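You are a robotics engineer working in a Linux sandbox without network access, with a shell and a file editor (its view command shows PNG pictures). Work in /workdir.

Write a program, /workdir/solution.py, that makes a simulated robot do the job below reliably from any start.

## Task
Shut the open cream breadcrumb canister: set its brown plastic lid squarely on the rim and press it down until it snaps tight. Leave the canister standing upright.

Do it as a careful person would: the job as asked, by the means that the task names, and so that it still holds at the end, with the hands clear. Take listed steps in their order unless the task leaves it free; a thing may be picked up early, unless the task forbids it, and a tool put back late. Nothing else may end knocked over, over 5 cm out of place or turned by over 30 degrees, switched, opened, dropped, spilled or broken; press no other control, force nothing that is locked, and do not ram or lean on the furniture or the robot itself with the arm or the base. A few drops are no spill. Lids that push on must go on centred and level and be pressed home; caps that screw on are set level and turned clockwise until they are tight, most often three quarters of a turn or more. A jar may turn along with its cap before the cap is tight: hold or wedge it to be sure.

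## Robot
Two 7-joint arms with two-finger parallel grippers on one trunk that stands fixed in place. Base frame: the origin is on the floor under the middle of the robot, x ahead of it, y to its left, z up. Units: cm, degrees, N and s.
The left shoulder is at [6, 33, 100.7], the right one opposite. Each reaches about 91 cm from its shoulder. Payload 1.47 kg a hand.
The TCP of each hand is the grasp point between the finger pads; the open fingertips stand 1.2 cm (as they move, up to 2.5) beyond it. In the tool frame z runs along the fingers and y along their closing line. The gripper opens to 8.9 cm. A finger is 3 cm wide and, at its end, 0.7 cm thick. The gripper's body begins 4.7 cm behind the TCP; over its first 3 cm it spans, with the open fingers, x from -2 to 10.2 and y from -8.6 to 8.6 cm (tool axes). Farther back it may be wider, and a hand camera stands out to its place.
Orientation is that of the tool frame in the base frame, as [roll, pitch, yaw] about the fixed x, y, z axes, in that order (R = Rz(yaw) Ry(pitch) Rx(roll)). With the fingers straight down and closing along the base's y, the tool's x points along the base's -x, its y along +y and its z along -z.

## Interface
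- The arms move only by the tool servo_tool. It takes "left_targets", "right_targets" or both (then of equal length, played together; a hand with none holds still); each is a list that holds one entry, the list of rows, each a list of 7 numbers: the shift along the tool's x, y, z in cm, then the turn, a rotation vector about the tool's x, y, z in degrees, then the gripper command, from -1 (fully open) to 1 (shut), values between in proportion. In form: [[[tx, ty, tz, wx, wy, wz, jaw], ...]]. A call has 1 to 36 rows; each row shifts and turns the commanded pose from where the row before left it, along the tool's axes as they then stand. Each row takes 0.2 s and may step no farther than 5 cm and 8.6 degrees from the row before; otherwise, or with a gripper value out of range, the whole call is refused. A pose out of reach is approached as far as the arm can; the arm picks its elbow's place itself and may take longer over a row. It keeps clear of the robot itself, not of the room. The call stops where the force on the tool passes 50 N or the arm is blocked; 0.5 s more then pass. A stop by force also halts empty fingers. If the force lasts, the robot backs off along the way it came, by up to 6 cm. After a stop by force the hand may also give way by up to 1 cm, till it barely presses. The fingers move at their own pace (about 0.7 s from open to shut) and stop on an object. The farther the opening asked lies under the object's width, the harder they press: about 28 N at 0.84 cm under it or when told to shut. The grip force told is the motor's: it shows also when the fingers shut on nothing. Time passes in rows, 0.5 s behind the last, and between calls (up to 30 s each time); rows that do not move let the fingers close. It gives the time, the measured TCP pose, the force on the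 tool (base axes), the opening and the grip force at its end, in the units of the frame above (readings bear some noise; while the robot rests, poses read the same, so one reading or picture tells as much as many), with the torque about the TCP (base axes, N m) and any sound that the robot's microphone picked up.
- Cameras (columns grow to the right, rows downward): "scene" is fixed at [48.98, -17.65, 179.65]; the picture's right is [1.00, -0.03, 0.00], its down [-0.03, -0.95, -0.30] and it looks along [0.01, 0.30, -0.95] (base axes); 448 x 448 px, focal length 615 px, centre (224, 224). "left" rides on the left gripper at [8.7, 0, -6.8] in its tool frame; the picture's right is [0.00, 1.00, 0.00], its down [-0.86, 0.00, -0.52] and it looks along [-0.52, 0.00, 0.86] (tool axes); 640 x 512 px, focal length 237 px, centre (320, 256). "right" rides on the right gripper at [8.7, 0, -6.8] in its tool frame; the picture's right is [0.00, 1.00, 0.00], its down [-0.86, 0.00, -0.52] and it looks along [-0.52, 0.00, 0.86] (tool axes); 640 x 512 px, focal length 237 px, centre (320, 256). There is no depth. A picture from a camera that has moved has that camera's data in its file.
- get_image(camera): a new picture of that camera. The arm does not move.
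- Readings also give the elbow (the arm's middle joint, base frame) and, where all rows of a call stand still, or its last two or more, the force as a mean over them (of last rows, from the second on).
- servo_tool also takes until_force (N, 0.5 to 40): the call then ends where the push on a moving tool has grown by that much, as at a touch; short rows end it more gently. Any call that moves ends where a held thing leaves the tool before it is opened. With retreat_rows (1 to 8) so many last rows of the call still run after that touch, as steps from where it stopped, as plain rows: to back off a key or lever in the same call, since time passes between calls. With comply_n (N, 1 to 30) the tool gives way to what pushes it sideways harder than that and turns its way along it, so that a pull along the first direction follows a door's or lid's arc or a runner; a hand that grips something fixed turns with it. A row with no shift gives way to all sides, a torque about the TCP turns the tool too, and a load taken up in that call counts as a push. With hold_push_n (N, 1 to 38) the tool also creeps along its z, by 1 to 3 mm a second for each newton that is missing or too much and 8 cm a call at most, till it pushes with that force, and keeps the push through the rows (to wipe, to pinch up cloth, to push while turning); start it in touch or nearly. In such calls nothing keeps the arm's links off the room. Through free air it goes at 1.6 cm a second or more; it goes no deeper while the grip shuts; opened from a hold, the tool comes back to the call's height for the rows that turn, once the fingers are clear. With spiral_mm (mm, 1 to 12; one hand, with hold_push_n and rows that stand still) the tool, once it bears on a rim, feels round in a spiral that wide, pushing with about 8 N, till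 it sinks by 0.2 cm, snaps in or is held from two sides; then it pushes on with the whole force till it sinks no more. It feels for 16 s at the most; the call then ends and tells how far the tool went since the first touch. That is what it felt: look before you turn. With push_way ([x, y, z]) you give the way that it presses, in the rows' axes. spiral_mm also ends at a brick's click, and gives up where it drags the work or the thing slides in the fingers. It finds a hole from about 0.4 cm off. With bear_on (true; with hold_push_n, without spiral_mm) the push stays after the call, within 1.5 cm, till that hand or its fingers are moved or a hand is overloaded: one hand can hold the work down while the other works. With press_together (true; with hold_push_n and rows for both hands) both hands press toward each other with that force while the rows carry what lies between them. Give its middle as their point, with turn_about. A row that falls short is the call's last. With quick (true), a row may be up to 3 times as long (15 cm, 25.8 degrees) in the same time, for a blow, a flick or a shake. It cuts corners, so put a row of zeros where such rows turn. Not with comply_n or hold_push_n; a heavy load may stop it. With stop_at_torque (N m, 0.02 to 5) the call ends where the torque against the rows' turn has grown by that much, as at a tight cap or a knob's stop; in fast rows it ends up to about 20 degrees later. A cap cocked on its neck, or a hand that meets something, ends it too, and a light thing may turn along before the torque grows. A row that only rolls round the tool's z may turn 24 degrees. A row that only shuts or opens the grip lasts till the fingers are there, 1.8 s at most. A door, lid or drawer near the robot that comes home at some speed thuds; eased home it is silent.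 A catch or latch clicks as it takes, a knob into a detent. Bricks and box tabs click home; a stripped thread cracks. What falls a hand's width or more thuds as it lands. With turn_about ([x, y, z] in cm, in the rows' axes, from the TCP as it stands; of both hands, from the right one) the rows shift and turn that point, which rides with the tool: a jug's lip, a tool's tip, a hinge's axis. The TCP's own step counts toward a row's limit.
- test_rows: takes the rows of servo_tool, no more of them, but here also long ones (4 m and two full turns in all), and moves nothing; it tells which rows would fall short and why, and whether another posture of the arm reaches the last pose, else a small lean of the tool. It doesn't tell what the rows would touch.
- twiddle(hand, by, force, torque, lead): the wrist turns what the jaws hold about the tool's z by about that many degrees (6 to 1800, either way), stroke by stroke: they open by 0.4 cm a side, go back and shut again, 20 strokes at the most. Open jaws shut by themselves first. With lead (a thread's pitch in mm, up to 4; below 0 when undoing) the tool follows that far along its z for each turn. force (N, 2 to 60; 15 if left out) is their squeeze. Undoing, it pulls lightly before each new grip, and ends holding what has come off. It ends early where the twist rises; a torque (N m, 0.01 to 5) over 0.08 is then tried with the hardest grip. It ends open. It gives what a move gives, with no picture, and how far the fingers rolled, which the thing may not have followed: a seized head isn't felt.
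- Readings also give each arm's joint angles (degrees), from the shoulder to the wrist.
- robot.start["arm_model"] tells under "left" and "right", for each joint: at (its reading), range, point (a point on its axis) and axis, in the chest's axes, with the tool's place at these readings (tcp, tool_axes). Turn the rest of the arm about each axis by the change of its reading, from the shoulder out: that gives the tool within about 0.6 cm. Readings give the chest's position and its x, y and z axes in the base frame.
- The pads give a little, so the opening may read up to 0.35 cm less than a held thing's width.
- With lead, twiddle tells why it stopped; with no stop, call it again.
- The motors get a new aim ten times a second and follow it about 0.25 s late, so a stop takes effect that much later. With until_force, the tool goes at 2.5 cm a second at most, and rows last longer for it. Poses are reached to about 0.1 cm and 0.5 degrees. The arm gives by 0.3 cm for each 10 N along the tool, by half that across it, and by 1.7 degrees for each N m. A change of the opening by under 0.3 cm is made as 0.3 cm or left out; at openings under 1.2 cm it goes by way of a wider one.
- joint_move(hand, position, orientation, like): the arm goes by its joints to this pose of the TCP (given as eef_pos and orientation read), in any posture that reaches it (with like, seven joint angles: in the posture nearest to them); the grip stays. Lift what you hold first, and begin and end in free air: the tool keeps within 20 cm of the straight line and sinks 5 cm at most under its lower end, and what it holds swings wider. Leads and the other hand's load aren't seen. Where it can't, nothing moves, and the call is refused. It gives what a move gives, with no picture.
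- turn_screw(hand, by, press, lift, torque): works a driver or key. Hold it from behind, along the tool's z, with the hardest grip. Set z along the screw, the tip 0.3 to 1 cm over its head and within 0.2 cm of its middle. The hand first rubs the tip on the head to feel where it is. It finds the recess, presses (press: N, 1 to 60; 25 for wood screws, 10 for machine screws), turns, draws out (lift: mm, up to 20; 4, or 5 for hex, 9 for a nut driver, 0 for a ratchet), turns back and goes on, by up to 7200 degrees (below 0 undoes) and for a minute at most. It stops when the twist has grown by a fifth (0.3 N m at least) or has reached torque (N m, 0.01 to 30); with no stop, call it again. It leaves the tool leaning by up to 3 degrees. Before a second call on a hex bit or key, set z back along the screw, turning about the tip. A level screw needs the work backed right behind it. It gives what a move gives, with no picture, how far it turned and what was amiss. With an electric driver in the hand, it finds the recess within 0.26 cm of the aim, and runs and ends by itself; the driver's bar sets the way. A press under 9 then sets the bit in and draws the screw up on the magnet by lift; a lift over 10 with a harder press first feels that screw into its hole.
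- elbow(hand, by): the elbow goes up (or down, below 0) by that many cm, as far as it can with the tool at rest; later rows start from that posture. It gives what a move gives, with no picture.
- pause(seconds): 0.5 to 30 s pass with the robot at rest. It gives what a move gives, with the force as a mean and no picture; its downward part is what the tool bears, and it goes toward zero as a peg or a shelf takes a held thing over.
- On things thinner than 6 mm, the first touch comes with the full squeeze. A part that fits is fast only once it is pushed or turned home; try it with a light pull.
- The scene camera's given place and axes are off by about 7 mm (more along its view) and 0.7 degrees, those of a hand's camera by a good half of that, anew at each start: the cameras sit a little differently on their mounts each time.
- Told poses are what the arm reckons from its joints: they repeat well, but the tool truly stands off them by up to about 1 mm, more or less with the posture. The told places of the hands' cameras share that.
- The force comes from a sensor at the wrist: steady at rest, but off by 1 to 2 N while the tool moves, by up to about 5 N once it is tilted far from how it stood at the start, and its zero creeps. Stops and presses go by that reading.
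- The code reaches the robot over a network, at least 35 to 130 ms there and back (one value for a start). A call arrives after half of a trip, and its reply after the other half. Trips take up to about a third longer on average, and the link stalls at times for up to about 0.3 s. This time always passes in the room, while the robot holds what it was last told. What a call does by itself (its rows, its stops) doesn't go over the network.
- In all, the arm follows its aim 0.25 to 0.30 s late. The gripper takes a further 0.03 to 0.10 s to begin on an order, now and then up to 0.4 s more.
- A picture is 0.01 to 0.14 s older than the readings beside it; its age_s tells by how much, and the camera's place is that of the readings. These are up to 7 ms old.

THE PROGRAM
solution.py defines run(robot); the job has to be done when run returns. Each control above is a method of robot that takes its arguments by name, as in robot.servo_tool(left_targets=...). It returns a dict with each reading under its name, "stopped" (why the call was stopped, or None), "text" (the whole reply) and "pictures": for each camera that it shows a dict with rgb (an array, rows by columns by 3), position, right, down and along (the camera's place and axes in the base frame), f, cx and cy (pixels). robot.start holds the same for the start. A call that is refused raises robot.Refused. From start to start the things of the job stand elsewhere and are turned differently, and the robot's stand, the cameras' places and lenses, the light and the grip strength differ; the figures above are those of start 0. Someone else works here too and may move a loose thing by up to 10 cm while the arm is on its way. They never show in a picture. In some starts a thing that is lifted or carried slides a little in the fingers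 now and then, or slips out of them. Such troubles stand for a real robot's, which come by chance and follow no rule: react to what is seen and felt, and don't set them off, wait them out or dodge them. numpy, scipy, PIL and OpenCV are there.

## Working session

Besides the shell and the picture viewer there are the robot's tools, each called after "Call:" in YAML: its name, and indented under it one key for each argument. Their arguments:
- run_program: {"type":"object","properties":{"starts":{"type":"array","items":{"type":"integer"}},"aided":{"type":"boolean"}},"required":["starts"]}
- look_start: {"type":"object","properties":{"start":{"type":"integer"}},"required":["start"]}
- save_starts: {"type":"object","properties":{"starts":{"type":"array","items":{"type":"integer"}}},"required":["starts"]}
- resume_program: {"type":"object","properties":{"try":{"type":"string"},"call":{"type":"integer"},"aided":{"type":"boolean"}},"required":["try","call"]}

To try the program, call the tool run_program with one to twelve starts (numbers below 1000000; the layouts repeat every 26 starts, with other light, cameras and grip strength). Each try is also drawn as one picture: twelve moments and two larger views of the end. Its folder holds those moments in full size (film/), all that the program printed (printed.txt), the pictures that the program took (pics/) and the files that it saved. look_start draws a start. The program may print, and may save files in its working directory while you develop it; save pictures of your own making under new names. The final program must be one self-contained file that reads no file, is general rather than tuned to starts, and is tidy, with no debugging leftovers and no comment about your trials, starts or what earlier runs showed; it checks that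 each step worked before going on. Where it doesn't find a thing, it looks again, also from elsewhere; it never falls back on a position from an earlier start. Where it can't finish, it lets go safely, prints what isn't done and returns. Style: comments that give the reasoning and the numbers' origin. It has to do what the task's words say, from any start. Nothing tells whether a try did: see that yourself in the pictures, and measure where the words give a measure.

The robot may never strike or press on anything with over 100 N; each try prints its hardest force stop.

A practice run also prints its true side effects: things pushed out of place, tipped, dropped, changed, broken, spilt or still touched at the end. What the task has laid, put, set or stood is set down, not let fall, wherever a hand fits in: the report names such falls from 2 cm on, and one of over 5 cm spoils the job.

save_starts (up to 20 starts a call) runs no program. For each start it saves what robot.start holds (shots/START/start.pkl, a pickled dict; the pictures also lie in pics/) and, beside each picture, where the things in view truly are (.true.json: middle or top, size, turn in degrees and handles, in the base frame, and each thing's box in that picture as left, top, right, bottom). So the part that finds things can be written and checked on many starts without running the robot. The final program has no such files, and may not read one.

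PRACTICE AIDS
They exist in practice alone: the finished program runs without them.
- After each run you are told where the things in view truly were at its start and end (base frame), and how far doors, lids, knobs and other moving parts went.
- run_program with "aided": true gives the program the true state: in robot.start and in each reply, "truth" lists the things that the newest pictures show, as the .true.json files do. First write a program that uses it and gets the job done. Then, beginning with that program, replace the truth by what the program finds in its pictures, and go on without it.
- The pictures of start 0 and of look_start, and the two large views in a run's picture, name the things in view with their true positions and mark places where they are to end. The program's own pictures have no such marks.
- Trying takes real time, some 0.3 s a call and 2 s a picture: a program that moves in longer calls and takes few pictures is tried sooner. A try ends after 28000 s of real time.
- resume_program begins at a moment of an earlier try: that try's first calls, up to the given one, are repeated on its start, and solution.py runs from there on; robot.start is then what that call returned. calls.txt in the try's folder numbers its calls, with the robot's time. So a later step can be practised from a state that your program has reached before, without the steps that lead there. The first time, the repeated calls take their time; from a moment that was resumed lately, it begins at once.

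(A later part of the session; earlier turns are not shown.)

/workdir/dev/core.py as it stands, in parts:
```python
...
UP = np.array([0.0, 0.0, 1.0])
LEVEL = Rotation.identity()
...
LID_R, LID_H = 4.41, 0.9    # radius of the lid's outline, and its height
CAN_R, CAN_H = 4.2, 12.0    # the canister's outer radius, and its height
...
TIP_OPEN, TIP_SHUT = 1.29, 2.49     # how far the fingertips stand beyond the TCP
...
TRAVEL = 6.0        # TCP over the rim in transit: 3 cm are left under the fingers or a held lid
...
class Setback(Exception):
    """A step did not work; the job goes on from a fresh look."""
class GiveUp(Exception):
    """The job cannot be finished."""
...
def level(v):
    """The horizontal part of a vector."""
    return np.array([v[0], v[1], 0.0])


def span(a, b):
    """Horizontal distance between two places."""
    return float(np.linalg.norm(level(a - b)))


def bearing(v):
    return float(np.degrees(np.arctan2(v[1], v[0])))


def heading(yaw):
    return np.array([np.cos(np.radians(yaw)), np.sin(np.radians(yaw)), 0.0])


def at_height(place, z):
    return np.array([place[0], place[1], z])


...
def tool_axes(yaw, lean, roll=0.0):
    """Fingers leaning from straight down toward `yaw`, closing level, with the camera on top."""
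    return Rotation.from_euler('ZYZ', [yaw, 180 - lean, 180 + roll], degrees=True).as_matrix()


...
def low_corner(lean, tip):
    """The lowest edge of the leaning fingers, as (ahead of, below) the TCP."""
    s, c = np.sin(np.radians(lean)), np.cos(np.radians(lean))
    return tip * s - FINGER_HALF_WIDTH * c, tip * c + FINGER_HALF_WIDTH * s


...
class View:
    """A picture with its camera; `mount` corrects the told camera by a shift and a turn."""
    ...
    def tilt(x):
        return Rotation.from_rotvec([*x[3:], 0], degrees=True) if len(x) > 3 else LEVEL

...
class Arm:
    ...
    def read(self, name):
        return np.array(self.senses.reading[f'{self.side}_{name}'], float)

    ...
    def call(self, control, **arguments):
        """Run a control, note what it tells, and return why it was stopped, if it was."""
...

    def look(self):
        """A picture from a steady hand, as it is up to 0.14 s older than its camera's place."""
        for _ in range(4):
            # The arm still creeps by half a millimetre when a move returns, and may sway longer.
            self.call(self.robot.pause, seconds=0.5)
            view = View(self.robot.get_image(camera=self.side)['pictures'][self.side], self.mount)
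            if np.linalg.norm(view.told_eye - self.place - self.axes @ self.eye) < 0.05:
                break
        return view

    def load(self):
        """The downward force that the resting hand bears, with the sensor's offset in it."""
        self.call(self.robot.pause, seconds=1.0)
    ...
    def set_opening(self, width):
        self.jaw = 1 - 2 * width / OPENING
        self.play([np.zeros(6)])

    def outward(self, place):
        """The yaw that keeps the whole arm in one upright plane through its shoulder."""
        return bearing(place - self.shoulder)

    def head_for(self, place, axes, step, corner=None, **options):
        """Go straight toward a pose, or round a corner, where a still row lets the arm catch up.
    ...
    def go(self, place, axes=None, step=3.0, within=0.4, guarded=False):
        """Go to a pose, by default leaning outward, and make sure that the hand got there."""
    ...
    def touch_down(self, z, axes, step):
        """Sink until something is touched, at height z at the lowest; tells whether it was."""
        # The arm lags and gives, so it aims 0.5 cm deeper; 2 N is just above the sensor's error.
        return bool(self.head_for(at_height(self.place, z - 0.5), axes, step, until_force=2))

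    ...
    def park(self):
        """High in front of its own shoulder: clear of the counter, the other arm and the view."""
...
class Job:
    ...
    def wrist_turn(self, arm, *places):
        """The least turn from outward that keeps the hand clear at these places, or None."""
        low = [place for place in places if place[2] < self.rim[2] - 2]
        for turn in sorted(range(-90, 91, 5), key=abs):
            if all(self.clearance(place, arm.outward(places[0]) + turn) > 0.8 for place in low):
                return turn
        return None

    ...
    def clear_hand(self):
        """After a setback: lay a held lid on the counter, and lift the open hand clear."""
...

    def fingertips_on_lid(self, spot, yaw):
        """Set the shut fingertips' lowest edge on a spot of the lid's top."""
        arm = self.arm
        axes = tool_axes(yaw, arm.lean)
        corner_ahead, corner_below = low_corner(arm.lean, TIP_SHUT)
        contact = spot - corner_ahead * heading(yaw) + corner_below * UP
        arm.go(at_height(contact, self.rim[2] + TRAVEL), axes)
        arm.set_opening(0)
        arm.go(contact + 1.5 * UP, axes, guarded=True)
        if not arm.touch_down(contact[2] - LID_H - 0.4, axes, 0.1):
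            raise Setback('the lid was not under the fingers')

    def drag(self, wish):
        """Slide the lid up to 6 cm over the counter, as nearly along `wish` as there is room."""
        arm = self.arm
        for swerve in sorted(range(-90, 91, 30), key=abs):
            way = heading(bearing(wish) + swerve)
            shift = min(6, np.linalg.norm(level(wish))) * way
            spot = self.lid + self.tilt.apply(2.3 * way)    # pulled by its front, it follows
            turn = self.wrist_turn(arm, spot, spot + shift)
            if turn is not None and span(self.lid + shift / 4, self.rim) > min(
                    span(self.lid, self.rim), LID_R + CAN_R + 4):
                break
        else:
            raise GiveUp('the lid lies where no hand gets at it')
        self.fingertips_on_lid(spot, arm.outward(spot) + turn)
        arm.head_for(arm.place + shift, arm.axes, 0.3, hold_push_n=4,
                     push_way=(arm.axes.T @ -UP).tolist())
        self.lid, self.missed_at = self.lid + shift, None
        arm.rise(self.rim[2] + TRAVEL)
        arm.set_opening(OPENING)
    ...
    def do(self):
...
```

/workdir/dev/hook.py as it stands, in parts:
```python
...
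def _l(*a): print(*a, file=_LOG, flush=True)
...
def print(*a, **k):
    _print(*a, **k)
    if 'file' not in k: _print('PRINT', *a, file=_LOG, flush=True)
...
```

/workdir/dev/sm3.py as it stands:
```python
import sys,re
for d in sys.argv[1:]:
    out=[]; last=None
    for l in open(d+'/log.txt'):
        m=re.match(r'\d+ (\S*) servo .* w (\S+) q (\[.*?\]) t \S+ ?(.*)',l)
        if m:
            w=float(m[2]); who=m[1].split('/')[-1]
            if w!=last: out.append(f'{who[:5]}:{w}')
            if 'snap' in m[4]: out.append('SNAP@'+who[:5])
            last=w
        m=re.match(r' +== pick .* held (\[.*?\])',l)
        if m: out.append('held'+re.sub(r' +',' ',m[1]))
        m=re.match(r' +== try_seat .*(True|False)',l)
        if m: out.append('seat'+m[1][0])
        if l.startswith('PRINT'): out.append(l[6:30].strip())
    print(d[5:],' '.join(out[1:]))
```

```bash
cd /workdir && for d in runs/044_start*; do echo -n "$d: "; grep SWAY $d/log.txt | awk '{n[$2]++; if($2==0)s=s" "$3} END{print n[0],n[1],n[2],n[3], substr(s,1,150)}'; done; python dev/sm3.py runs/044_start* | cut -c1-250; grep SWAY runs/044_start104/log.txt | head -40
```

```text
runs/044_start104: 21 20 20 20  0.068 0.042 0.105 0.078 0.116 0.090 0.103 0.110 0.096 0.086 0.088 0.088 0.106 0.089 0.104 0.087 0.118 0.130 0.121 0.080 0.081
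runs/044_start105: 21 21 21 21  0.085 0.092 0.087 0.072 0.077 0.092 0.112 0.108 0.090 0.087 0.062 0.078 0.091 0.111 0.111 0.093 0.106 0.095 0.089 0.098 0.101
runs/044_start106: 18 18 18 18  0.126 0.114 0.148 0.118 0.085 0.124 0.132 0.121 0.112 0.111 0.114 0.114 0.112 0.126 0.122 0.133 0.113 0.120
runs/044_start107: 21 21 21 21  0.179 0.215 0.165 0.154 0.145 0.180 0.178 0.154 0.186 0.166 0.174 0.167 0.177 0.154 0.154 0.180 0.175 0.170 0.177 0.162 0.216
runs/044_start108: 21 21 21 21  0.067 0.083 0.107 0.096 0.097 0.084 0.099 0.114 0.108 0.072 0.104 0.097 0.092 0.084 0.083 0.083 0.079 0.133 0.129 0.123 0.109
runs/044_start109: 21 20 20 20  0.074 0.079 0.096 0.096 0.055 0.101 0.095 0.056 0.091 0.065 0.126 0.091 0.075 0.074 0.115 0.091 0.082 0.087 0.072 0.056 0.044
runs/044_start110: 20 20 20 20  0.088 0.068 0.074 0.072 0.071 0.099 0.081 0.054 0.073 0.099 0.078 0.106 0.075 0.084 0.091 0.079 0.078 0.075 0.088 0.069
runs/044_start111: 18 18 18 18  0.125 0.137 0.101 0.107 0.112 0.103 0.134 0.106 0.125 0.137 0.128 0.115 0.126 0.147 0.125 0.131 0.140 0.120
runs/044_start112: 28 26 24 24  0.051 0.073 0.104 0.071 0.054 0.066 0.062 0.068 0.045 0.059 0.053 0.054 0.075 0.074 0.054 0.088 0.064 0.091 0.071 0.066 0.052 0.077 0.076 0.073 0.082
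runs/044_start113: 20 17 16 16  0.062 0.066 0.080 0.066 0.058 0.046 0.087 0.074 0.074 0.060 0.077 0.074 0.065 0.094 0.055 0.064 0.063 0.076 0.049 0.039
runs/044_start114: 18 14 14 13  0.050 0.092 0.072 0.054 0.063 0.073 0.054 0.072 0.055 0.069 0.065 0.047 0.026 0.080 0.050 0.069 0.070 0.052
runs/044_start116: 79 79 79 79  0.155 0.134 0.140 0.151 0.121 0.135 0.160 0.117 0.134 0.127 0.129 0.144 0.150 0.136 0.126 0.164 0.146 0.102 0.126 0.148 0.170 0.151 0.147 0.156 0.149
044_start104 squee:8.64 deepe:8.89 squee:8.78 held[-0.44 -0.04 1.23] seatT let_g:8.89 finge:0.0 SNAP@press press:8.89 Done: the lid is snapped
044_start105 squee:8.65 deepe:8.87 squee:8.77 held[-0.51 0.02 1.35] seatT let_g:8.87 finge:0.0 SNAP@press press:8.87 Done: the lid is snapped
044_start106 squee:8.67 deepe:8.88 squee:8.81 held[-0.44 -0. 1.32] seatT let_g:8.88 finge:0.0 SNAP@press press:8.83 Done: the lid is snapped
044_start107 squee:8.71 deepe:8.89 squee:8.75 held[-0.38 0.02 1.4 ] seatT let_g:8.89 finge:0.0 SNAP@press press:8.89 Done: the lid is snapped
044_start108 squee:8.68 deepe:8.87 squee:8.8 held[-0.45 -0.01 1.36] seatT let_g:8.87 finge:0.0 SNAP@press press:8.87 Done: the lid is snapped
044_start109 squee:8.65 deepe:8.88 squee:8.75 held[-0.44 -0.01 1.4 ] carry:8.51 seatT let_g:8.88 finge:0.0 SNAP@press press:8.88 Done: the lid is snapped
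044_start110 squee:8.67 deepe:8.88 squee:8.75 held[-0.46 -0.01 1.41] seatT let_g:8.88 finge:0.0 SNAP@press press:8.88 Done: the lid is snapped
044_start111 squee:8.68 deepe:8.87 squee:8.84 held[-0.52 0.11 1.36] seatT let_g:8.87 finge:0.0 SNAP@press press:8.87 Done: the lid is snapped
044_start112 squee:8.7 deepe:8.89 squee:8.81 held[-0.43 0.04 1.32] carry:7.6 Starting over, as the li let_g:8.89 squee:8.66 deepe:8.89 squee:8.81 held[-0.49 0.03 1.29] carry:8.74 seatT let_g:8.89 finge:0.0 SNAP@press press:8.89 Done: the lid is snapp
044_start113 squee:8.64 deepe:8.87 squee:8.81 held[-0.44 -0.05 1.42] carry:8.77 seatT let_g:8.87 finge:0.0 SNAP@press press:8.87 Done: the lid is snapped
044_start114 squee:8.71 deepe:8.87 squee:8.84 held[-0.41 0.01 1.32] seatT let_g:8.87 finge:0.0 SNAP@press press:8.87 Done: the lid is snapped
044_start116 squee:8.68 deepe:8.88 squee:8.84 held[-0.44 0.14 1.36] carry:7.6 Starting over, as the li let_g:8.88 finge:0.0 drag:8.88 finge:0.0 drag:8.88 finge:0.0 drag:8.88 finge:0.0 drag:8.88 finge:0.0 drag:8.84 finge:0.0 drag:8.88 finge:0.0 drag:8
SWAY 0 0.068 age 0.04 [45, 4, -5, 110, 1, 22, -1]
SWAY 1 0.079 age 0.04 [45, 4, -5, 110, 1, 22, -1]
SWAY 2 0.079 age 0.04 [45, 4, -5, 110, 1, 22, -1]
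SWAY 3 0.079 age 0.05 [45, 4, -5, 110, 1, 22, -1]
SWAY 0 0.042 age 0.03 [47, -24, 4, 141, 5, 19, -3]
SWAY 0 0.105 age 0.03 [25, -1, -10, 115, 0, 21, 0]
SWAY 1 0.095 age 0.05 [25, -1, -10, 115, 0, 21, 0]
SWAY 2 0.095 age 0.04 [25, -1, -10, 115, 0, 21, 0]
SWAY 3 0.095 age 0.06 [25, -1, -10, 115, 0, 21, 0]
SWAY 0 0.078 age 0.03 [25, -14, -8, 122, -4, 27, 3]
SWAY 1 0.078 age 0.05 [25, -14, -8, 122, -4, 27, 3]
SWAY 2 0.078 age 0.03 [25, -14, -8, 122, -4, 27, 3]
SWAY 3 0.078 age 0.03 [25, -14, -8, 122, -4, 27, 3]
SWAY 0 0.116 age 0.04 [30, -2, -13, 118, -1, 19, -34]
SWAY 1 0.112 age 0.04 [30, -2, -13, 118, -1, 19, -34]
SWAY 2 0.112 age 0.06 [30, -2, -13, 118, -1, 19, -34]
SWAY 3 0.112 age 0.03 [30, -2, -13, 118, -1, 19, -34]
SWAY 0 0.090 age 0.04 [26, -2, -10, 118, -2, 19, 37]
SWAY 1 0.096 age 0.05 [26, -2, -10, 118, -2, 19, 37]
SWAY 2 0.090 age 0.03 [26, -2, -10, 118, -2, 19, 37]
SWAY 3 0.090 age 0.05 [26, -2, -10, 118, -2, 19, 37]
SWAY 0 0.103 age 0.04 [33, -4, -7, 127, -2, 12, 1]
SWAY 1 0.099 age 0.03 [33, -4, -7, 127, -2, 12, 1]
SWAY 2 0.089 age 0.05 [33, -4, -7, 127, -2, 12, 1]
SWAY 3 0.099 age 0.04 [33, -4, -7, 127, -2, 12, 1]
SWAY 0 0.110 age 0.05 [28, 3, -11, 119, 2, 14, -2]
SWAY 1 0.110 age 0.04 [28, 3, -11, 119, 2, 14, -2]
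SWAY 2 0.110 age 0.03 [28, 3, -11, 119, 2, 14, -2]
SWAY 3 0.110 age 0.04 [28, 3, -11, 119, 2, 14, -2]
SWAY 0 0.096 age 0.03 [39, 0, 2, 119, 0, 16, 0]
SWAY 1 0.087 age 0.04 [39, 0, 2, 119, 0, 16, 0]
SWAY 2 0.087 age 0.03 [39, 0, 2, 119, 0, 16, 0]
SWAY 3 0.086 age 0.05 [39, 0, 2, 119, 0, 16, 0]
SWAY 0 0.086 age 0.04 [43, 12, -2, 129, 2, -6, -1]
SWAY 1 0.086 age 0.03 [43, 12, -2, 129, 2, -6, -1]
SWAY 2 0.086 age 0.03 [43, 12, -2, 129, 2, -6, -1]
SWAY 3 0.085 age 0.03 [43, 12, -2, 129, 2, -6, -1]
SWAY 0 0.088 age 0.05 [39, 20, 2, 122, 1, -7, -2]
SWAY 1 0.088 age 0.04 [39, 20, 2, 122, 1, -7, -2]
SWAY 2 0.090 age 0.02 [39, 20, 2, 122, 1, -7, -2]
```

```bash
cd /workdir && grep -E "^  ==|PRINT" runs/044_start116/log.txt | grep -v see_held | cut -c1-170 | head -90
```

```text
  == survey lid [ 51.93 -14.89  91.49] rim [ 68.88  -2.56 103.11] tilt 0.0  held None None 
  == locate_lid lid [ 52.4  -14.49  91.74] rim [ 68.88  -2.56 103.11] tilt 0.0  held None None 
  == measure_rim lid [ 52.4  -14.49  91.74] rim [ 68.92  -2.37 102.46] tilt 0.0  held None None [-0.22  0.56  0.38  0.19 -0.15  0.25]
  == pick lid [ 52.54 -14.33  90.9 ] rim [ 69.23  -2.22 102.1 ] tilt 0.0  held [-0.44  0.14  1.36] None [-0.24  0.31  0.81  0.21 -0.11  0.22]
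  == canister_unmoved lid [ 52.54 -14.33  90.9 ] rim [ 69.23  -2.22 102.1 ] tilt 0.0  held [-0.44  0.14  1.36] True 
PRINT Starting over, as the lid has slipped out of the fingers.
  == locate_lid lid [ 65.97 -14.86  91.93] rim [ 69.23  -2.22 102.1 ] tilt 12.4  held None None 
  == measure_rim lid [ 65.97 -14.86  91.93] rim [ 69.24  -2.21 102.09] tilt 12.4  held None None [-0.24  0.31  0.81  0.21 -0.11  0.22]
  == drag lid [ 60.2  -13.22  91.93] rim [ 69.24  -2.21 102.09] tilt 12.4  held None None 
  == locate_lid lid [ 65.96 -15.16  91.96] rim [ 69.24  -2.21 102.09] tilt 12.8  held None None 
  == measure_rim lid [ 65.96 -15.16  91.96] rim [ 69.25  -2.24 102.12] tilt 12.8  held None None [-0.24  0.31  0.81  0.21 -0.11  0.22]
  == drag lid [ 61.75 -10.89  91.96] rim [ 69.25  -2.24 102.12] tilt 12.8  held None None 
  == locate_lid lid [ 65.85 -15.32  91.97] rim [ 69.25  -2.24 102.12] tilt 12.8  held None None 
  == measure_rim lid [ 65.85 -15.32  91.97] rim [ 69.23  -2.23 102.1 ] tilt 12.8  held None None [-0.24  0.31  0.81  0.21 -0.11  0.22]
  == drag lid [ 61.71 -10.97  91.97] rim [ 69.23  -2.23 102.1 ] tilt 12.8  held None None 
  == locate_lid lid [ 65.69 -15.14  91.92] rim [ 69.23  -2.23 102.1 ] tilt 12.1  held None None 
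  == measure_rim lid [ 65.69 -15.14  91.92] rim [ 69.25  -2.25 102.1 ] tilt 12.1  held None None [-0.24  0.31  0.81  0.21 -0.11  0.22]
  == drag lid [ 61.43 -10.9   91.92] rim [ 69.25  -2.25 102.1 ] tilt 12.1  held None None 
  == locate_lid lid [ 65.55 -14.93  91.91] rim [ 69.25  -2.25 102.1 ] tilt 12.7  held None None 
  == measure_rim lid [ 65.55 -14.93  91.91] rim [ 69.22  -2.23 102.09] tilt 12.7  held None None [-0.24  0.31  0.81  0.21 -0.11  0.22]
  == drag lid [ 59.85 -13.07  91.91] rim [ 69.22  -2.23 102.09] tilt 12.7  held None None 
  == locate_lid lid [ 65.54 -14.8   91.9 ] rim [ 69.22  -2.23 102.09] tilt 12.8  held None None 
  == measure_rim lid [ 65.54 -14.8   91.9 ] rim [ 69.24  -2.26 102.09] tilt 12.8  held None None [-0.24  0.31  0.81  0.21 -0.11  0.22]
  == drag lid [ 59.87 -12.85  91.9 ] rim [ 69.24  -2.26 102.09] tilt 12.8  held None None 
  == locate_lid lid [ 65.54 -14.8   91.91] rim [ 69.24  -2.26 102.09] tilt 11.9  held None None 
  == measure_rim lid [ 65.54 -14.8   91.91] rim [ 69.24  -2.26 102.09] tilt 11.9  held None None [-0.24  0.31  0.81  0.21 -0.11  0.22]
  == drag lid [ 59.83 -12.95  91.91] rim [ 69.24  -2.26 102.09] tilt 11.9  held None None 
  == locate_lid lid [ 65.42 -14.7   91.91] rim [ 69.24  -2.26 102.09] tilt 11.7  held None None 
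  == measure_rim lid [ 65.42 -14.7   91.91] rim [ 69.24  -2.25 102.11] tilt 11.7  held None None [-0.24  0.31  0.81  0.21 -0.11  0.22]
  == drag lid [ 59.65 -13.06  91.91] rim [ 69.24  -2.25 102.11] tilt 11.7  held None None 
  == locate_lid lid [ 65.56 -14.51  91.93] rim [ 69.24  -2.25 102.11] tilt 12.1  held None None 
  == measure_rim lid [ 65.56 -14.51  91.93] rim [ 69.24  -2.24 102.13] tilt 12.1  held None None [-0.24  0.31  0.81  0.21 -0.11  0.22]
  == drag lid [ 59.83 -12.73  91.93] rim [ 69.24  -2.24 102.13] tilt 12.1  held None None 
  == locate_lid lid [ 65.63 -14.4   91.89] rim [ 69.24  -2.24 102.13] tilt 11.6  held None None 
  == measure_rim lid [ 65.63 -14.4   91.89] rim [ 69.24  -2.24 102.1 ] tilt 11.6  held None None [-0.24  0.31  0.81  0.21 -0.11  0.22]
  == drag lid [ 59.92 -12.56  91.89] rim [ 69.24  -2.24 102.1 ] tilt 11.6  held None None 
  == locate_lid lid [ 65.58 -14.21  90.95] rim [ 69.24  -2.24 102.1 ] tilt 0.0  held None None 
  == measure_rim lid [ 65.58 -14.21  90.95] rim [ 69.24  -2.25 102.1 ] tilt 0.0  held None None [-0.24  0.31  0.81  0.21 -0.11  0.22]
  == pick lid [ 66.02 -14.37  90.91] rim [ 69.26  -2.24 102.08] tilt 0.0  held [-0.43  0.09  1.56] None [-0.24  0.29  0.84  0.21 -0.11  0.22]
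  == canister_unmoved lid [ 66.02 -14.37  90.91] rim [ 69.26  -2.24 102.08] tilt 0.0  held [-0.43  0.09  1.56] True 
  == carry lid [ 69.29  -2.29 103.85] rim [ 69.26  -2.24 102.08] tilt 0.0  held [-0.43  0.09  1.56] None 
  == try_seat lid [ 69.27  -2.22 102.44] rim [ 69.26  -2.24 102.08] tilt 0.0  held [-0.5   0.05  1.75] True 
  == locate_lid lid [ 69.26  -2.24 102.42] rim [ 69.26  -2.24 102.08] tilt 0.4  held None None 
  == press lid [ 69.26  -2.24 102.42] rim [ 69.26  -2.24 102.08] tilt 0.4  held None None 
  == locate_lid lid [ 69.3   -2.19 102.31] rim [ 69.3   -2.19 102.08] tilt 0.2  held None None 
PRINT Done: the lid is snapped tight and the canister stands upright.
```

View /workdir/runs/044_start116/film.png

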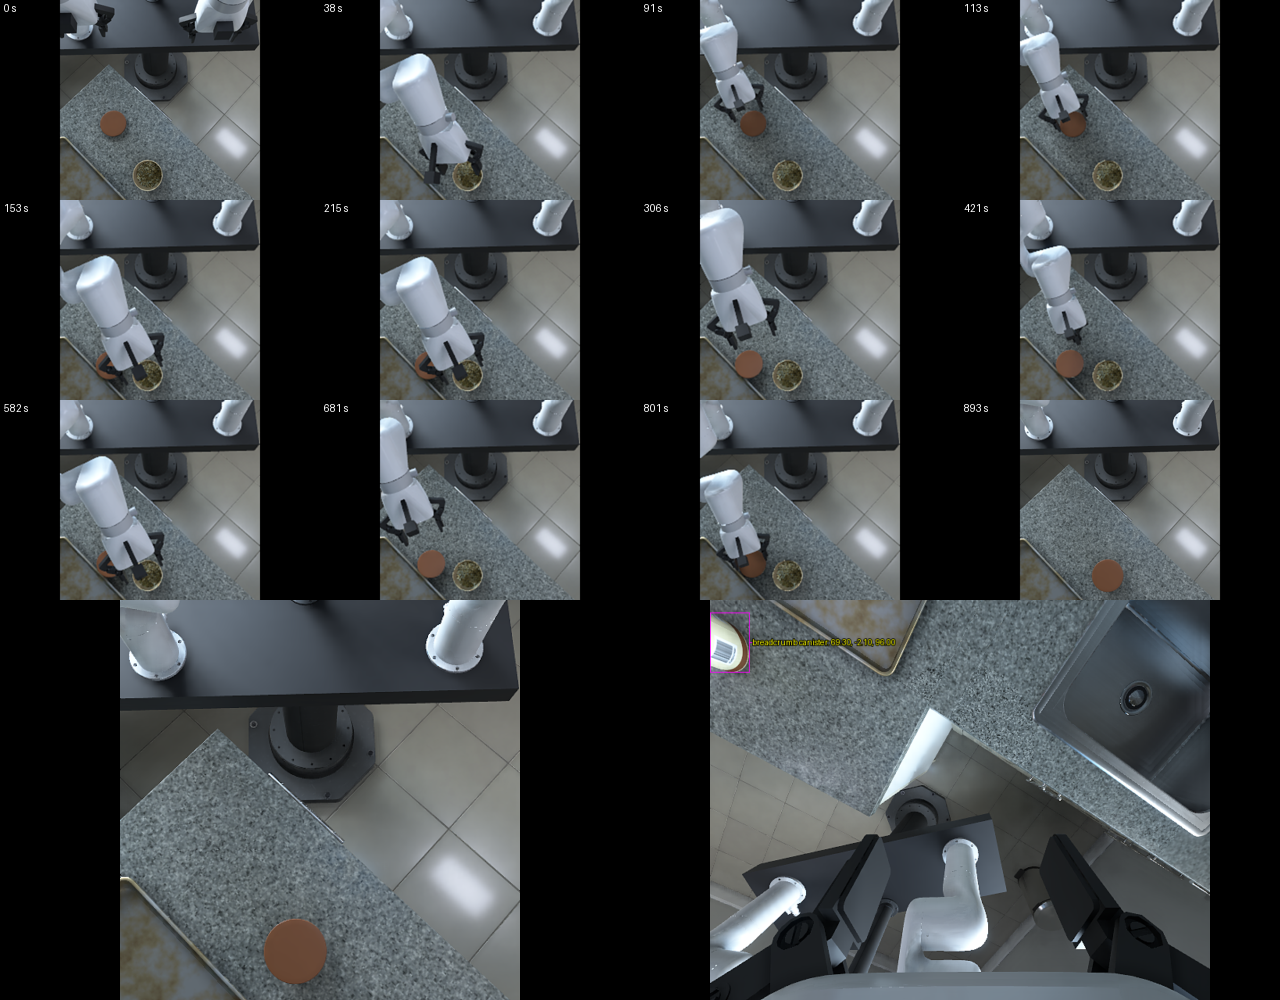

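```bash
cd /workdir && grep -v SWAY runs/044_start116/log.txt | grep -v "IMG" | awk '/PRINT Starting/{f=1} f' | head -60 | cut -c1-230; ls runs/044_start116/pics | wc -l; grep IMG runs/044_start116/log.txt | awk '{$1="";print}' | uniq | awk '/locate_lid IMG/' | cut -c1-120
```

```text
PRINT Starting over, as the lid has slipped out of the fingers.
130 clear_hand/let_go servo r n1  [ 63.73  -5.75 105.44] [179.9 -45.   25.1] F [-0.2  0.4 -0.2] w 8.88 q [38, 6, -13, 117, 3, 13, -2] t 123.2  
131 clear_hand/let_go servo r n11 {'until_f': 8.0} [ 61.03  -6.96 105.79] [179.9 -45.   25.1] F [ 0.1  0.6 -0.4] w 8.88 q [38, 0, -13, 123, -1, 12, 2] t 126.0  
132 clear_hand/let_go servo r n3  [ 61.04  -7.01 108.09] [179.9 -45.   25. ] F [-0.1  0.4 -0.5] w 8.88 q [38, -2, -13, 121, -2, 16, 2] t 127.2  
133 locate_lid/search servo r n1  [ 62.57  -6.5  110.05] [179.9 -44.9  25. ] F [ 0.3  0.1 -0.1] w 8.88 q [38, 0, -13, 115, 0, 20, 0] t 128.0  
142 locate_lid/search servo r n4  [ 64.17 -15.37 110.12] [179.8 -45.1  17.2] F [0.2 0.6 0. ] w 8.88 q [33, -3, -16, 119, -2, 19, 1] t 134.4  
151 locate_lid servo r n6  [ 53.37 -26.66 108.03] [-179.6  -44.8    7.5] F [ 0.3  0.1 -0.1] w 8.88 q [21, -28, -14, 145, -16, 19, 12] t 141.1  
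  == locate_lid lid [ 65.97 -14.86  91.93] rim [ 69.23  -2.22 102.1 ] tilt 12.4  held None None 
160 measure_rim/search_rim/search servo r n10  [ 67.55  -3.16 110.24] [179.6 -45.1  25.9] F [0.  0.  0.5] w 8.88 q [33, 12, -8, 101, 2, 22, -1] t 148.8  
     rim seen [ 69.24  -2.23 102.08]
169 measure_rim servo r n2  [ 68.33  -2.67 106.63] [179.9 -44.9  26.1] F [0.1 0.2 0. ] w 8.88 q [32, 15, -6, 103, 4, 18, -3] t 155.1  
     rim seen [ 69.24  -2.21 102.09]
  == measure_rim lid [ 65.97 -14.86  91.93] rim [ 69.24  -2.21 102.09] tilt 12.4  held None None [-0.24  0.31  0.81  0.21 -0.11  0.22]
178 free_lid/drag/fingertips_on_lid servo r n5  [ 63.09 -14.45 108.01] [-179.6  -45.3   17.7] F [ 0.1  0.4 -0.1] w 8.88 q [29, -3, -11, 123, -1, 15, 1] t 162.0  
179 free_lid/drag/fingertips_on_lid servo r n1  [ 63.11 -14.43 107.99] [-179.6  -45.2   17.7] F [ 0.2  0.4 -0.3] w 0.0 q [29, -3, -11, 123, -1, 15, 1] t 163.4  
180 free_lid/drag/fingertips_on_lid servo r n5 {'until_f': 8.0} [ 63.17 -14.43  95.86] [179.7 -45.   18.3] F [ 0.1  0.6 -0.2] w 0.0 q [24, 8, -4, 132, 9, -4, -8] t 168.8  
181 free_lid/drag/fingertips_on_lid servo r n34 {'until_f': 2} [ 63.11 -14.49  94.32] [179.7 -45.   18.2] F [-0.1  0.4  0.1] w 0.0 q [21, 10, -1, 132, 10, -7, -8] t 173.0 stopped in row 18 (right hand): the force on the tool chang
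182 free_lid/drag servo r n20 {'hold_pu': 4} [ 57.37 -12.82  92.79] [-180.   -45.2   17.9] F [ 2.3 -0.2  3.3] w 0.0 q [50, 5, -24, 142, 24, -13, -15] t 177.6  
183 free_lid/drag servo r n16  [ 57.39 -12.8  107.8 ] [-179.8  -44.7   17.7] F [-0.1  0.   0. ] w 0.0 q [133, 28, -116, 128, 52, 26, -33] t 181.4  
184 free_lid/drag servo r n1  [ 57.37 -12.74 107.68] [-179.9  -44.9   17.9] F [-0.1  0.4 -0.2] w 8.88 q [133, 28, -116, 128, 53, 26, -33] t 182.7  
  == drag lid [ 60.2  -13.22  91.93] rim [ 69.24  -2.21 102.09] tilt 12.4  held None None 
185 come_over_lid servo r n8  [ 57.34 -12.89 115.19] [-179.9  -44.9   17.8] F [ 0.2  0.2 -0.2] w 8.88 q [133, 32, -123, 120, 47, 38, -28] t 184.9  
186 come_over_lid joint r   [ 54.57 -15.3  115.12] [-179.7  -45.    19.9] F [ 0.2  0.4 -0.3] w 8.88 q [20, -22, 0, 129, 0, 28, 0] t 188.1  
187 locate_lid/search servo r n3  [ 58.31 -13.87 110.1 ] [179.8 -44.8  20.3] F [0.1 0.3 0.2] w 8.88 q [20, -12, 0, 129, 0, 19, 0] t 189.3  
196 locate_lid/search servo r n3  [ 64.16 -15.88 110.09] [179.7 -45.   16.6] F [ 0.3  0.5 -0.5] w 8.88 q [18, -3, -2, 119, -1, 19, 0] t 195.4  
205 locate_lid servo r n6  [ 53.23 -26.78 108.02] [-179.6  -45.     6.9] F [ 0.2  0.4 -0.3] w 8.88 q [11, -28, -4, 146, -5, 18, 4] t 202.1  
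  == locate_lid lid [ 65.96 -15.16  91.96] rim [ 69.24  -2.21 102.09] tilt 12.8  held None None 
214 measure_rim/search_rim/search servo r n10  [ 67.49  -3.06 110.01] [179.5 -45.2  26.4] F [ 0.2  0.5 -0.7] w 8.88 q [20, 12, 6, 102, -3, 22, 2] t 209.9  
     rim seen [ 69.23  -2.24 102.08]
223 measure_rim servo r n2  [ 68.33  -2.65 106.65] [-179.5  -44.9   25.7] F [0.2 0.5 0. ] w 8.88 q [20, 15, 6, 103, -3, 18, 2] t 215.9  
     rim seen [ 69.25  -2.24 102.12]
  == measure_rim lid [ 65.96 -15.16  91.96] rim [ 69.25  -2.24 102.12] tilt 12.8  held None None [-0.24  0.31  0.81  0.21 -0.11  0.22]
232 free_lid/drag/fingertips_on_lid servo r n5  [ 63.59 -13.82 108.11] [179.9 -45.2  18.4] F [ 0.4  0.2 -0.1] w 8.88 q [16, -2, 3, 121, 0, 16, 0] t 222.6  
233 free_lid/drag/fingertips_on_lid servo r n1  [ 63.61 -13.82 108.11] [179.9 -45.1  18.4] F [ 0.3  0.4 -0.2] w 0.0 q [16, -2, 3, 121, 0, 16, 0] t 224.2  
234 free_lid/drag/fingertips_on_lid servo r n5 {'until_f': 8.0} [ 63.72 -13.81  95.73] [179.9 -45.1  18.3] F [ 0.1  0.7 -0.3] w 0.0 q [17, 9, 0, 130, -4, -5, 4] t 229.9  
235 free_lid/drag/fingertips_on_lid servo r n33 {'until_f': 2} [ 63.77 -13.81  94.25] [179.9 -45.2  18.4] F [0.5 0.7 0.9] w 0.0 q [18, 11, -1, 131, -5, -7, 4] t 234.2 stopped in row 19 (right hand): the force on the tool change 
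236 free_lid/drag servo r n21 {'hold_pu': 4} [59.7  -9.62 92.8 ] [-179.9  -45.2   18.1] F [ 1.8 -1.5  4.2] w 0.0 q [57, 11, -33, 136, 2, -10, 7] t 239.0  
237 free_lid/drag servo r n16  [ 59.61  -9.46 107.81] [-179.8  -45.    18.4] F [ 0.5  0.4 -0.6] w 0.0 q [95, -15, -68, 123, -45, 23, 39] t 242.8  
238 free_lid/drag servo r n1  [ 59.62  -9.46 107.8 ] [-179.8  -45.    18.3] F [ 0.1  0.3 -0.3] w 8.88 q [95, -15, -68, 123, -45, 23, 39] t 244.2  
  == drag lid [ 61.75 -10.89  91.96] rim [ 69.25  -2.24 102.12] tilt 12.8  held None None 
239 come_over_lid servo r n8  [ 59.6   -9.43 115.14] [-179.7  -45.1   18.3] F [ 0.   0.8 -0.3] w 8.88 q [95, -20, -62, 114, -42, 36, 35] t 246.4  
240 come_over_lid joint r   [ 56.17 -13.07 115.08] [-179.9  -45.    21.6] F [ 0.1  0.4 -0.1] w 8.88 q [22, -18, 0, 125, 0, 27, 0] t 248.6  
241 locate_lid/search servo r n3  [ 59.84 -11.67 110.17] [-179.9  -45.    21.6] F [ 0.   0.2 -0.5] w 8.88 q [22, -8, 0, 125, 0, 19, 0] t 250.0  
250 locate_lid/search servo r n2  [ 64.02 -15.89 110.14] [-179.9  -45.    16.3] F [-0.1  0.4  0.2] w 8.88 q [19, -3, -2, 119, 0, 19, 0] t 255.7  
259 locate_lid servo r n6  [ 53.18 -26.96 108.18] [179.7 -44.7   7.6] F [ 0.   0.4 -0.3] w 8.88 q [12, -28, -4, 145, -6, 18, 4] t 262.5  
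  == locate_lid lid [ 65.85 -15.32  91.97] rim [ 69.25  -2.24 102.12] tilt 12.8  held None None 
268 measure_rim/search_rim/search servo r n10  [ 67.56  -3.13 110.22] [-179.9  -45.3   25.7] F [0.3 0.2 0.2] w 8.88 q [21, 12, 6, 101, -3, 22, 2] t 270.3  
     rim seen [ 69.24  -2.22 102.08]
277 measure_rim servo r n2  [ 68.28  -2.67 106.63] [179.8 -44.9  25.9] F [0.1 0.4 0.1] w 8.88 q [21, 15, 5, 103, -4, 18, 3] t 276.1  
     rim seen [ 69.23  -2.23 102.1 ]
  == measure_rim lid [ 65.85 -15.32  91.97] rim [ 69.23  -2.23 102.1 ] tilt 12.8  held None None [-0.24  0.31  0.81  0.21 -0.11  0.22]
286 free_lid/drag/fingertips_on_lid servo r n5  [ 63.65 -13.86 108.1 ] [-179.8  -45.1   18.4] F [-0.1  0.4 -0.1] w 8.88 q [16, -2, 3, 121, 1, 16, -1] t 282.8  
287 free_lid/drag/fingertips_on_lid servo r n1  [ 63.71 -13.84 108.12] [-179.8  -45.1   18.3] F [ 0.1  0.4 -0.2] w 0.0 q [16, -2, 3, 121, 1, 16, -1] t 284.1  
288 free_lid/drag/fingertips_on_lid servo r n5 {'until_f': 8.0} [ 63.66 -13.97  95.73] [179.6 -44.9  18.7] F [ 0.8  0.4 -0.7] w 0.0 q [19, 9, -1, 130, -1, -4, 1] t 289.7  
289 free_lid/drag/fingertips_on_lid servo r n33 {'until_f': 2} [ 63.66 -14.01  94.28] [179.5 -44.9  18.8] F [0.6 1.  0.9] w 0.0 q [19, 11, -1, 131, -1, -7, 1] t 293.9 stopped in row 18 (right hand): the force on the tool change 
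290 free_lid/drag servo r n21 {'hold_pu': 4} [59.52 -9.79 92.81] [179.9 -45.2  18.2] F [ 1.9 -0.8  4.2] w 0.0 q [58, 11, -33, 136, 6, -10, 4] t 298.7  
291 free_lid/drag servo r n16  [ 59.49  -9.57 107.79] [-180.   -44.9   18.2] F [ 0.1  0.7 -0.1] w 0.0 q [144, 12, -121, 126, 15, 16, -4] t 302.4  
292 free_lid/drag servo r n1  [ 59.51  -9.59 107.81] [-179.9  -44.9   18.2] F [ 0.2  0.5 -0.2] w 8.88 q [144, 12, -121, 126, 15, 16, -4] t 303.8  
  == drag lid [ 61.71 -10.97  91.97] rim [ 69.23  -2.23 102.1 ] tilt 12.8  held None None 
293 come_over_lid servo r n8  [ 59.49  -9.62 115.14] [-180.   -44.9   18.1] F [ 0.2  0.5 -0.2] w 8.88 q [146, 16, -127, 116, 17, 29, -6] t 306.0  
642
 locate_lid IMG right true lid [ 52.3 -14.1 90.9 0. ] rim [ 69.3 -2.1 102. 0. ]
 locate_lid IMG right true lid [ 66.1 -14.8 91.89 13. ] rim [ 69.3 -2.1 102. 0. ]
 locate_lid IMG right true lid [ 66.1 -15.1 91.89 13. ] rim [ 69.3 -2.1 102. 0. ]
 locate_lid IMG right true lid [ 66. -15.3 91.99 13. ] rim [ 69.3 -2.1 102. 0. ]
 locate_lid IMG right true lid [ 65.8 -15.1 91.89 13. ] rim [ 69.3 -2.1 102. 0. ]
 locate_lid IMG right true lid [ 65.7 -14.9 91.89 12. ] rim [ 69.3 -2.1 102. 0. ]
 locate_lid IMG right true lid [ 65.7 -14.8 91.89 12. ] rim [ 69.3 -2.1 102. 0. ]
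 locate_lid IMG right true lid [ 65.6 -14.8 91.89 12. ] rim [ 69.3 -2.1 102. 0. ]
 locate_lid IMG right true lid [ 65.5 -14.7 91.89 12. ] rim [ 69.3 -2.1 102. 0. ]
 locate_lid IMG right true lid [ 65.7 -14.5 91.89 12. ] rim [ 69.3 -2.1 102. 0. ]
 locate_lid IMG right true lid [ 65.7 -14.4 91.89 12. ] rim [ 69.3 -2.1 102. 0. ]
 locate_lid IMG right true lid [ 65.6 -14.1 90.9 0. ] rim [ 69.3 -2.1 102. 0. ]
 locate_lid IMG right true lid [ 69.3 -2.1 102.5 0. ] rim [ 69.3 -2.1 102. 0. ]
 locate_lid IMG right true lid [ 69.3 -2.1 102.4 0. ] rim [ 69.3 -2.1 102. 0. ]
```

```bash
cd /workdir && ls runs/044_start116/pics | sed -n '120,175p' | tr '\n' ' '; ls runs/044_start116/film; python - <<'E'
from PIL import Image
import glob
fs=sorted(glob.glob('runs/044_start116/pics/*right.png'))
print(len(fs), fs[52:76])
E
cat runs/044_start116/pics/*right.true.json 2>/dev/null | head -5; cat shots/12/pics/*scene.true.json 2>/dev/null | head -60
```

```text
159_right.png 162_right.json 162_right.png 164_right.json 164_right.png 167_right.json 167_right.png 169_right.json 169_right.png 172_right.json 172_right.png 174_right.json 174_right.png 176_right.json 176_right.png 179_right.json 179_right.png 182_right.json 182_right.png 184_right.json 184_right.png 186_right.json 186_right.png 189_right.json 189_right.png 192_right.json 192_right.png 194_right.json 194_right.png 196_right.json 196_right.png 198_right.json 198_right.png 213_right.json 213_right.png 215_right.json 215_right.png 218_right.json 218_right.png 220_right.json 220_right.png 223_right.json 223_right.png 225_right.json 225_right.png 227_right.json 227_right.png 229_right.json 229_right.png 233_right.json 233_right.png 235_right.json 235_right.png 237_right.json 237_right.png 239_right.json 00_0s.png
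01_38s.png
02_91s.png
03_113s.png
04_153s.png
05_215s.png
06_306s.png
07_421s.png
08_582s.png
09_681s.png
10_801s.png
11_893s.png
317 ['runs/044_start116/pics/142_right.png', 'runs/044_start116/pics/152_right.png', 'runs/044_start116/pics/155_right.png', 'runs/044_start116/pics/157_right.png', 'runs/044_start116/pics/159_right.png', 'runs/044_start116/pics/162_right.png', 'runs/044_start116/pics/164_right.png', 'runs/044_start116/pics/167_right.png', 'runs/044_start116/pics/169_right.png', 'runs/044_start116/pics/172_right.png', 'runs/044_start116/pics/174_right.png', 'runs/044_start116/pics/176_right.png', 'runs/044_start116/pics/179_right.png', 'runs/044_start116/pics/182_right.png', 'runs/044_start116/pics/184_right.png', 'runs/044_start116/pics/186_right.png', 'runs/044_start116/pics/189_right.png', 'runs/044_start116/pics/192_right.png', 'runs/044_start116/pics/194_right.png', 'runs/044_start116/pics/196_right.png', 'runs/044_start116/pics/198_right.png', 'runs/044_start116/pics/213_right.png', 'runs/044_start116/pics/215_right.png', 'runs/044_start116/pics/218_right.png']
{"time_s": 0.0, "things": [{"name": "breadcrumb canister", "centre": [69.3, -2.1, 96.0], "size": [8.4, 8.4, 12.0], "yaw": -175.0, "tilt": 0, "foot_top_z": [90.0, 102.0], "box": [118, 323, 187, 390]}, {"name": "breadcrumb canister lid", "centre": [52.3, -14.1, 90.4], "size": [9.1, 8.9, 0.9], "yaw": -135.0, "tilt": 0, "foot_top_z": [90.0, 90.9], "box": [162, 210, 215, 262]}]}
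```

```bash
cd /workdir && python - <<'E'
from PIL import Image
ims=[Image.open(f'runs/044_start116/pics/{n}_right.png').convert('RGB') for n in ('164','179','189','198')]
W=Image.new('RGB',(1280,1024))
for i,m in enumerate(ims): W.paste(m,((i%2)*640,(i//2)*512))
W.save('/tmp/v1.png')
E
```

```text
(no output)
```

View /tmp/v1.png

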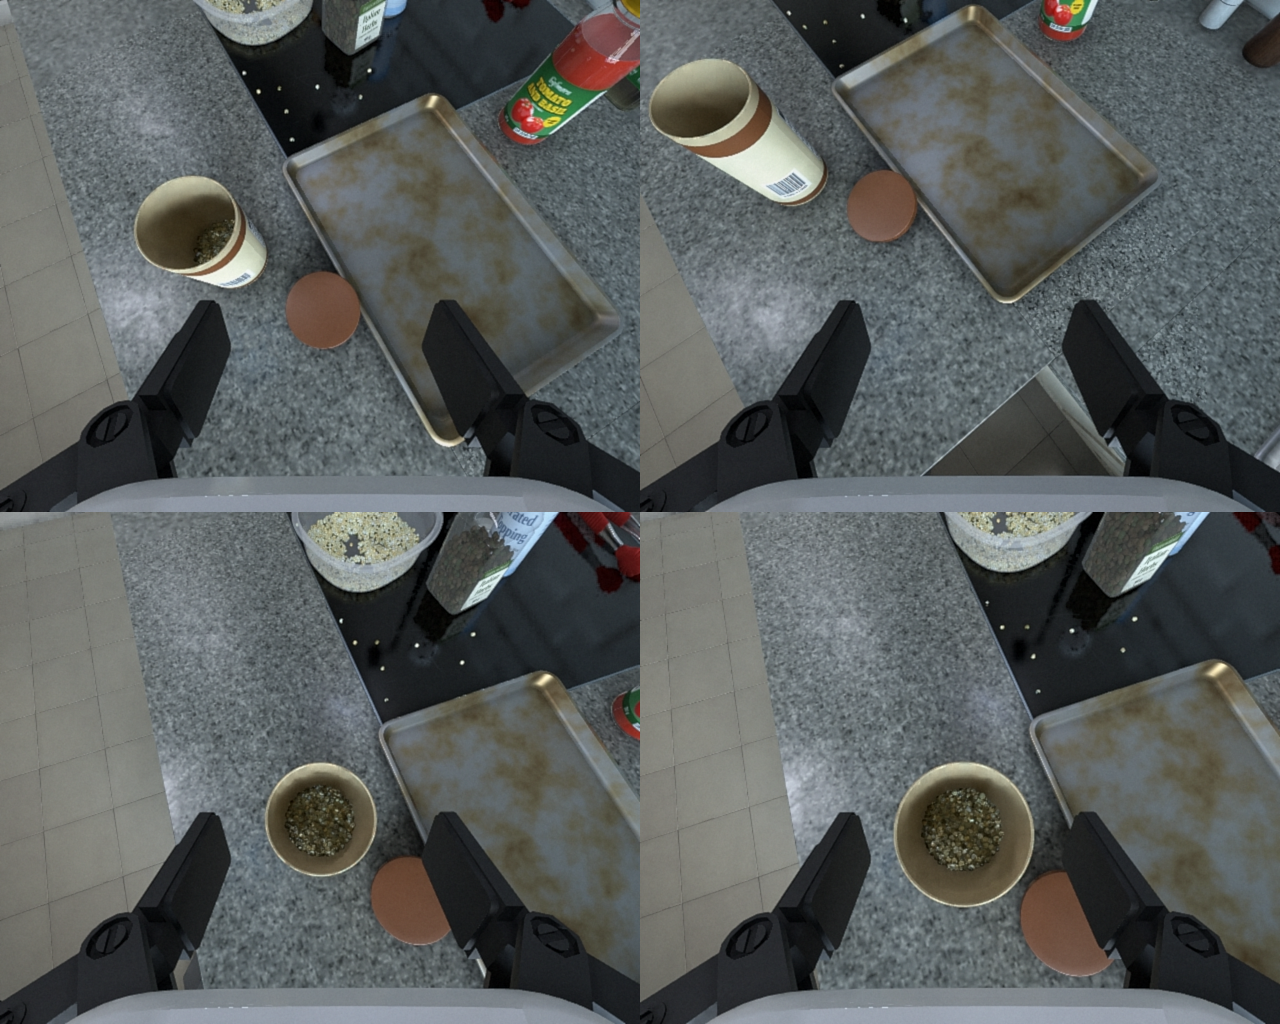

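```bash
cd /workdir && cp dev/core_v4.py dev/core.py && python - <<'E'
s=open('dev/core.py').read()
def rep(old,new):
    global s
    assert s.count(old)==1, old
    s=s.replace(old,new)
rep('''    def look(self):
        # The arm still creeps by half a millimetre when a move returns.
        self.call(self.robot.pause, seconds=0.5)
        return View(self.robot.get_image(camera=self.side)['pictures'][self.side], self.mount)
''','''    def look(self):
        """A picture from a steady hand, as it is up to 0.14 s older than its camera's place."""
        # The arm still creeps by half a millimetre when a move returns, and may sway for longer.
        self.call(self.robot.pause, seconds=0.5)
        for _ in range(4):
            before = self.place
            picture = self.robot.get_image(camera=self.side)['pictures'][self.side]
            self.call(self.robot.pause, seconds=0.5)
            if np.linalg.norm(self.place - before) < 0.05:
                break
        return View(picture, self.mount)
''')
rep('''    def fingertips_on_lid(self, spot, yaw):
        """Set the shut fingertips' lowest edge on a spot of the lid's top."""
        arm = self.arm
        axes = tool_axes(yaw, arm.lean)
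        corner_ahead, corner_below = low_corner(arm.lean, TIP_SHUT)
        contact = spot - corner_ahead * heading(yaw) + corner_below * UP
        arm.go(at_height(contact, self.rim[2] + TRAVEL), axes)
        arm.set_opening(0)
        arm.go(contact + 1.5 * UP, axes, guarded=True)
        if not arm.touch_down(contact[2] - LID_H - 0.4, axes, 0.1):
            raise Setback('the lid was not under the fingers')

    def drag(self, wish):
        """Slide the lid up to 6 cm over the counter, as nearly along `wish` as there is room."""
        arm = self.arm
        for swerve in sorted(range(-90, 91, 30), key=abs):
            way = heading(bearing(wish) + swerve)
            shift = min(6, np.linalg.norm(level(wish))) * way
            spot = self.lid + self.tilt.apply(2.3 * way)    # pulled by its front, it follows
            turn = self.wrist_turn(arm, spot, spot + shift)
            if turn is not None and span(self.lid + shift / 4, self.rim) > min(
                    span(self.lid, self.rim), LID_R + CAN_R + 4):
                break
        else:
            raise GiveUp('the lid lies where no hand gets at it')
        self.fingertips_on_lid(spot, arm.outward(spot) + turn)
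        arm.head_for(arm.place + shift, arm.axes, 0.3, hold_push_n=4,
                     push_way=(arm.axes.T @ -UP).tolist())
        self.lid, self.missed_at = self.lid + shift, None
''','''    def fingertips_over(self, spot, yaw):
        """Bring the shut fingertips' lowest edge 1.5 cm over a spot; gives the pose for the spot."""
        arm = self.arm
        axes = tool_axes(yaw, arm.lean)
        corner_ahead, corner_below = low_corner(arm.lean, TIP_SHUT)
        place = spot - corner_ahead * heading(yaw) + corner_below * UP
        arm.go(at_height(place, self.rim[2] + TRAVEL), axes)
        arm.set_opening(0)
        arm.go(place + 1.5 * UP, axes, guarded=True)
        return place, axes

    def fingertips_on_lid(self, spot, yaw):
        place, axes = self.fingertips_over(spot, yaw)
        if not self.arm.touch_down(place[2] - LID_H - 0.4, axes, 0.1):
            raise Setback('the lid was not under the fingers')

    def drag(self, wish):
        """Slide the lid up to 6 cm over the counter, as nearly along `wish` as there is room.

        A flat lid follows fingertips that press on its front. On a propped one they would slide
        off, so they start clear behind its upper edge, 0.6 cm under the top, and rake it along.
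        """
        arm = self.arm
        propped = self.tilt is not LEVEL
        for swerve in sorted(range(-90, 91, 30), key=abs):
            way = heading(bearing(wish) + swerve)
            shift = min(6, np.linalg.norm(level(wish))) * way
            spot = self.lid + 2.3 * way
            if propped:
                spot = self.lid - self.tilt.apply(LID_R * way) - 1.8 * way - 0.6 * UP
            turn = self.wrist_turn(arm, spot, spot + shift)
            if turn is not None and span(self.lid + shift / 4, self.rim) > min(
                    span(self.lid, self.rim), LID_R + CAN_R + 4):
                break
        else:
            raise GiveUp('the lid lies where no hand gets at it')
        if propped:
            place, axes = self.fingertips_over(spot, arm.outward(spot) + turn)
            arm.head_for(place, axes, 0.1, until_force=2)
            arm.head_for(arm.place + shift, axes, 0.3, until_force=3)
        else:
            self.fingertips_on_lid(spot, arm.outward(spot) + turn)
            arm.head_for(arm.place + shift, arm.axes, 0.3, hold_push_n=4,
                         push_way=(arm.axes.T @ -UP).tolist())
        self.lid, self.missed_at = self.lid + shift, None
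''')
open('dev/core.py','w').write(s)
E
awk 'length>100{print FILENAME": "FNR": "length}' dev/core.py; sed -n 128,136p runs/044_start116/calls.txt | cut -c1-150; cat dev/x10.py
cat > dev/x15.py <<'E'
# resume from a propped lid
def _run(robot):
    J = Job(robot) if 'left_eef_pos' in robot.start else None
    J.rim = np.array([69.3, -2.1, 102.0]); J.lid = np.array([64., -6., 104.]); J.home = np.array([52.3, -14.1, 90.9])
    J.arms[1].leaning = True
    J.survey = lambda: None
    try: J.do(); _l('EV done', _T)
    except GiveUp as e: _l('EV giveup', e)
    J.clear_hand(); J.arm.park()
E
cat dev/core.py dev/hook.py dev/x15.py > solution.py
```

```text
dev/core.py: 924: 101
128 120.3 s servo_tool
129 122.2 s servo_tool
130 123.2 s servo_tool
131 126.0 s servo_tool
132 127.2 s servo_tool
133 128.0 s servo_tool
134 129.0 s pause
135 129.1 s get_image
136 130.2 s pause
# inject: lid set down close to the canister (low release), then a wrong belief about the canister
def _run(robot):
    J = Job(robot); J.survey()
    seed = int(abs(J.lid[0] * 1000)); rng = np.random.default_rng(seed)
    todo = [('drop', a) for a in (0, 50, -50)] + [('move', r) for r in (1.2, 3.2, 9.5)]
    real_place = J.place_lid
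    def bad_place():
        kind, v = todo.pop(0); A = J.arm
        if kind == 'drop':
            spot = J.rim + 9.6 * heading(bearing(J.home - J.rim) + v)
            for z in np.arange(3, 15, 1.0):
                if J.clearance(spot, A.outward(spot)) > 0.8 or z >= 11: break
            A.rise(J.rim[2] + 4); A.go(*J.holding(spot + 2.5 * UP)); A.go(*J.holding(at_height(spot, J.rim[2] - CAN_H + z)))
            _l('EV drop', v, z, spot); J.held = None; A.set_opening(OPENING); A.rise(J.rim[2] + TRAVEL); J.lid = at_height(spot, J.home[2])
        else:
            J.rim = J.rim + v * heading(rng.uniform(0, 360)); _l('EV move', v, J.rim)
            if todo:
                real_let_go = J.let_go
                def back():
                    J.let_go = real_let_go; _l('EV seated', J.lid, _T['lid']); J.clear_hand()
                J.let_go = back
            real_place()
        if not todo: J.place_lid = real_place
    J.place_lid = bad_place
    J.survey = lambda: None
    try: J.do(); _l('EV done', _T)
    except GiveUp as e: _l('EV giveup', e)
    J.clear_hand(); J.arm.park()
```

```bash
cd /workdir && sed -i 's|"""Bring the shut fingertips. lowest edge 1.5 cm over a spot; gives the pose for the spot."""|"""Bring the shut fingertips'"'"' lowest edge 1.5 cm over a spot; gives the pose to meet it."""|' dev/core.py && awk 'length>100{print FILENAME": "FNR": "length}' dev/core.py; cat dev/core.py dev/hook.py dev/x15.py > solution.py
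```

```text
(no output)
```

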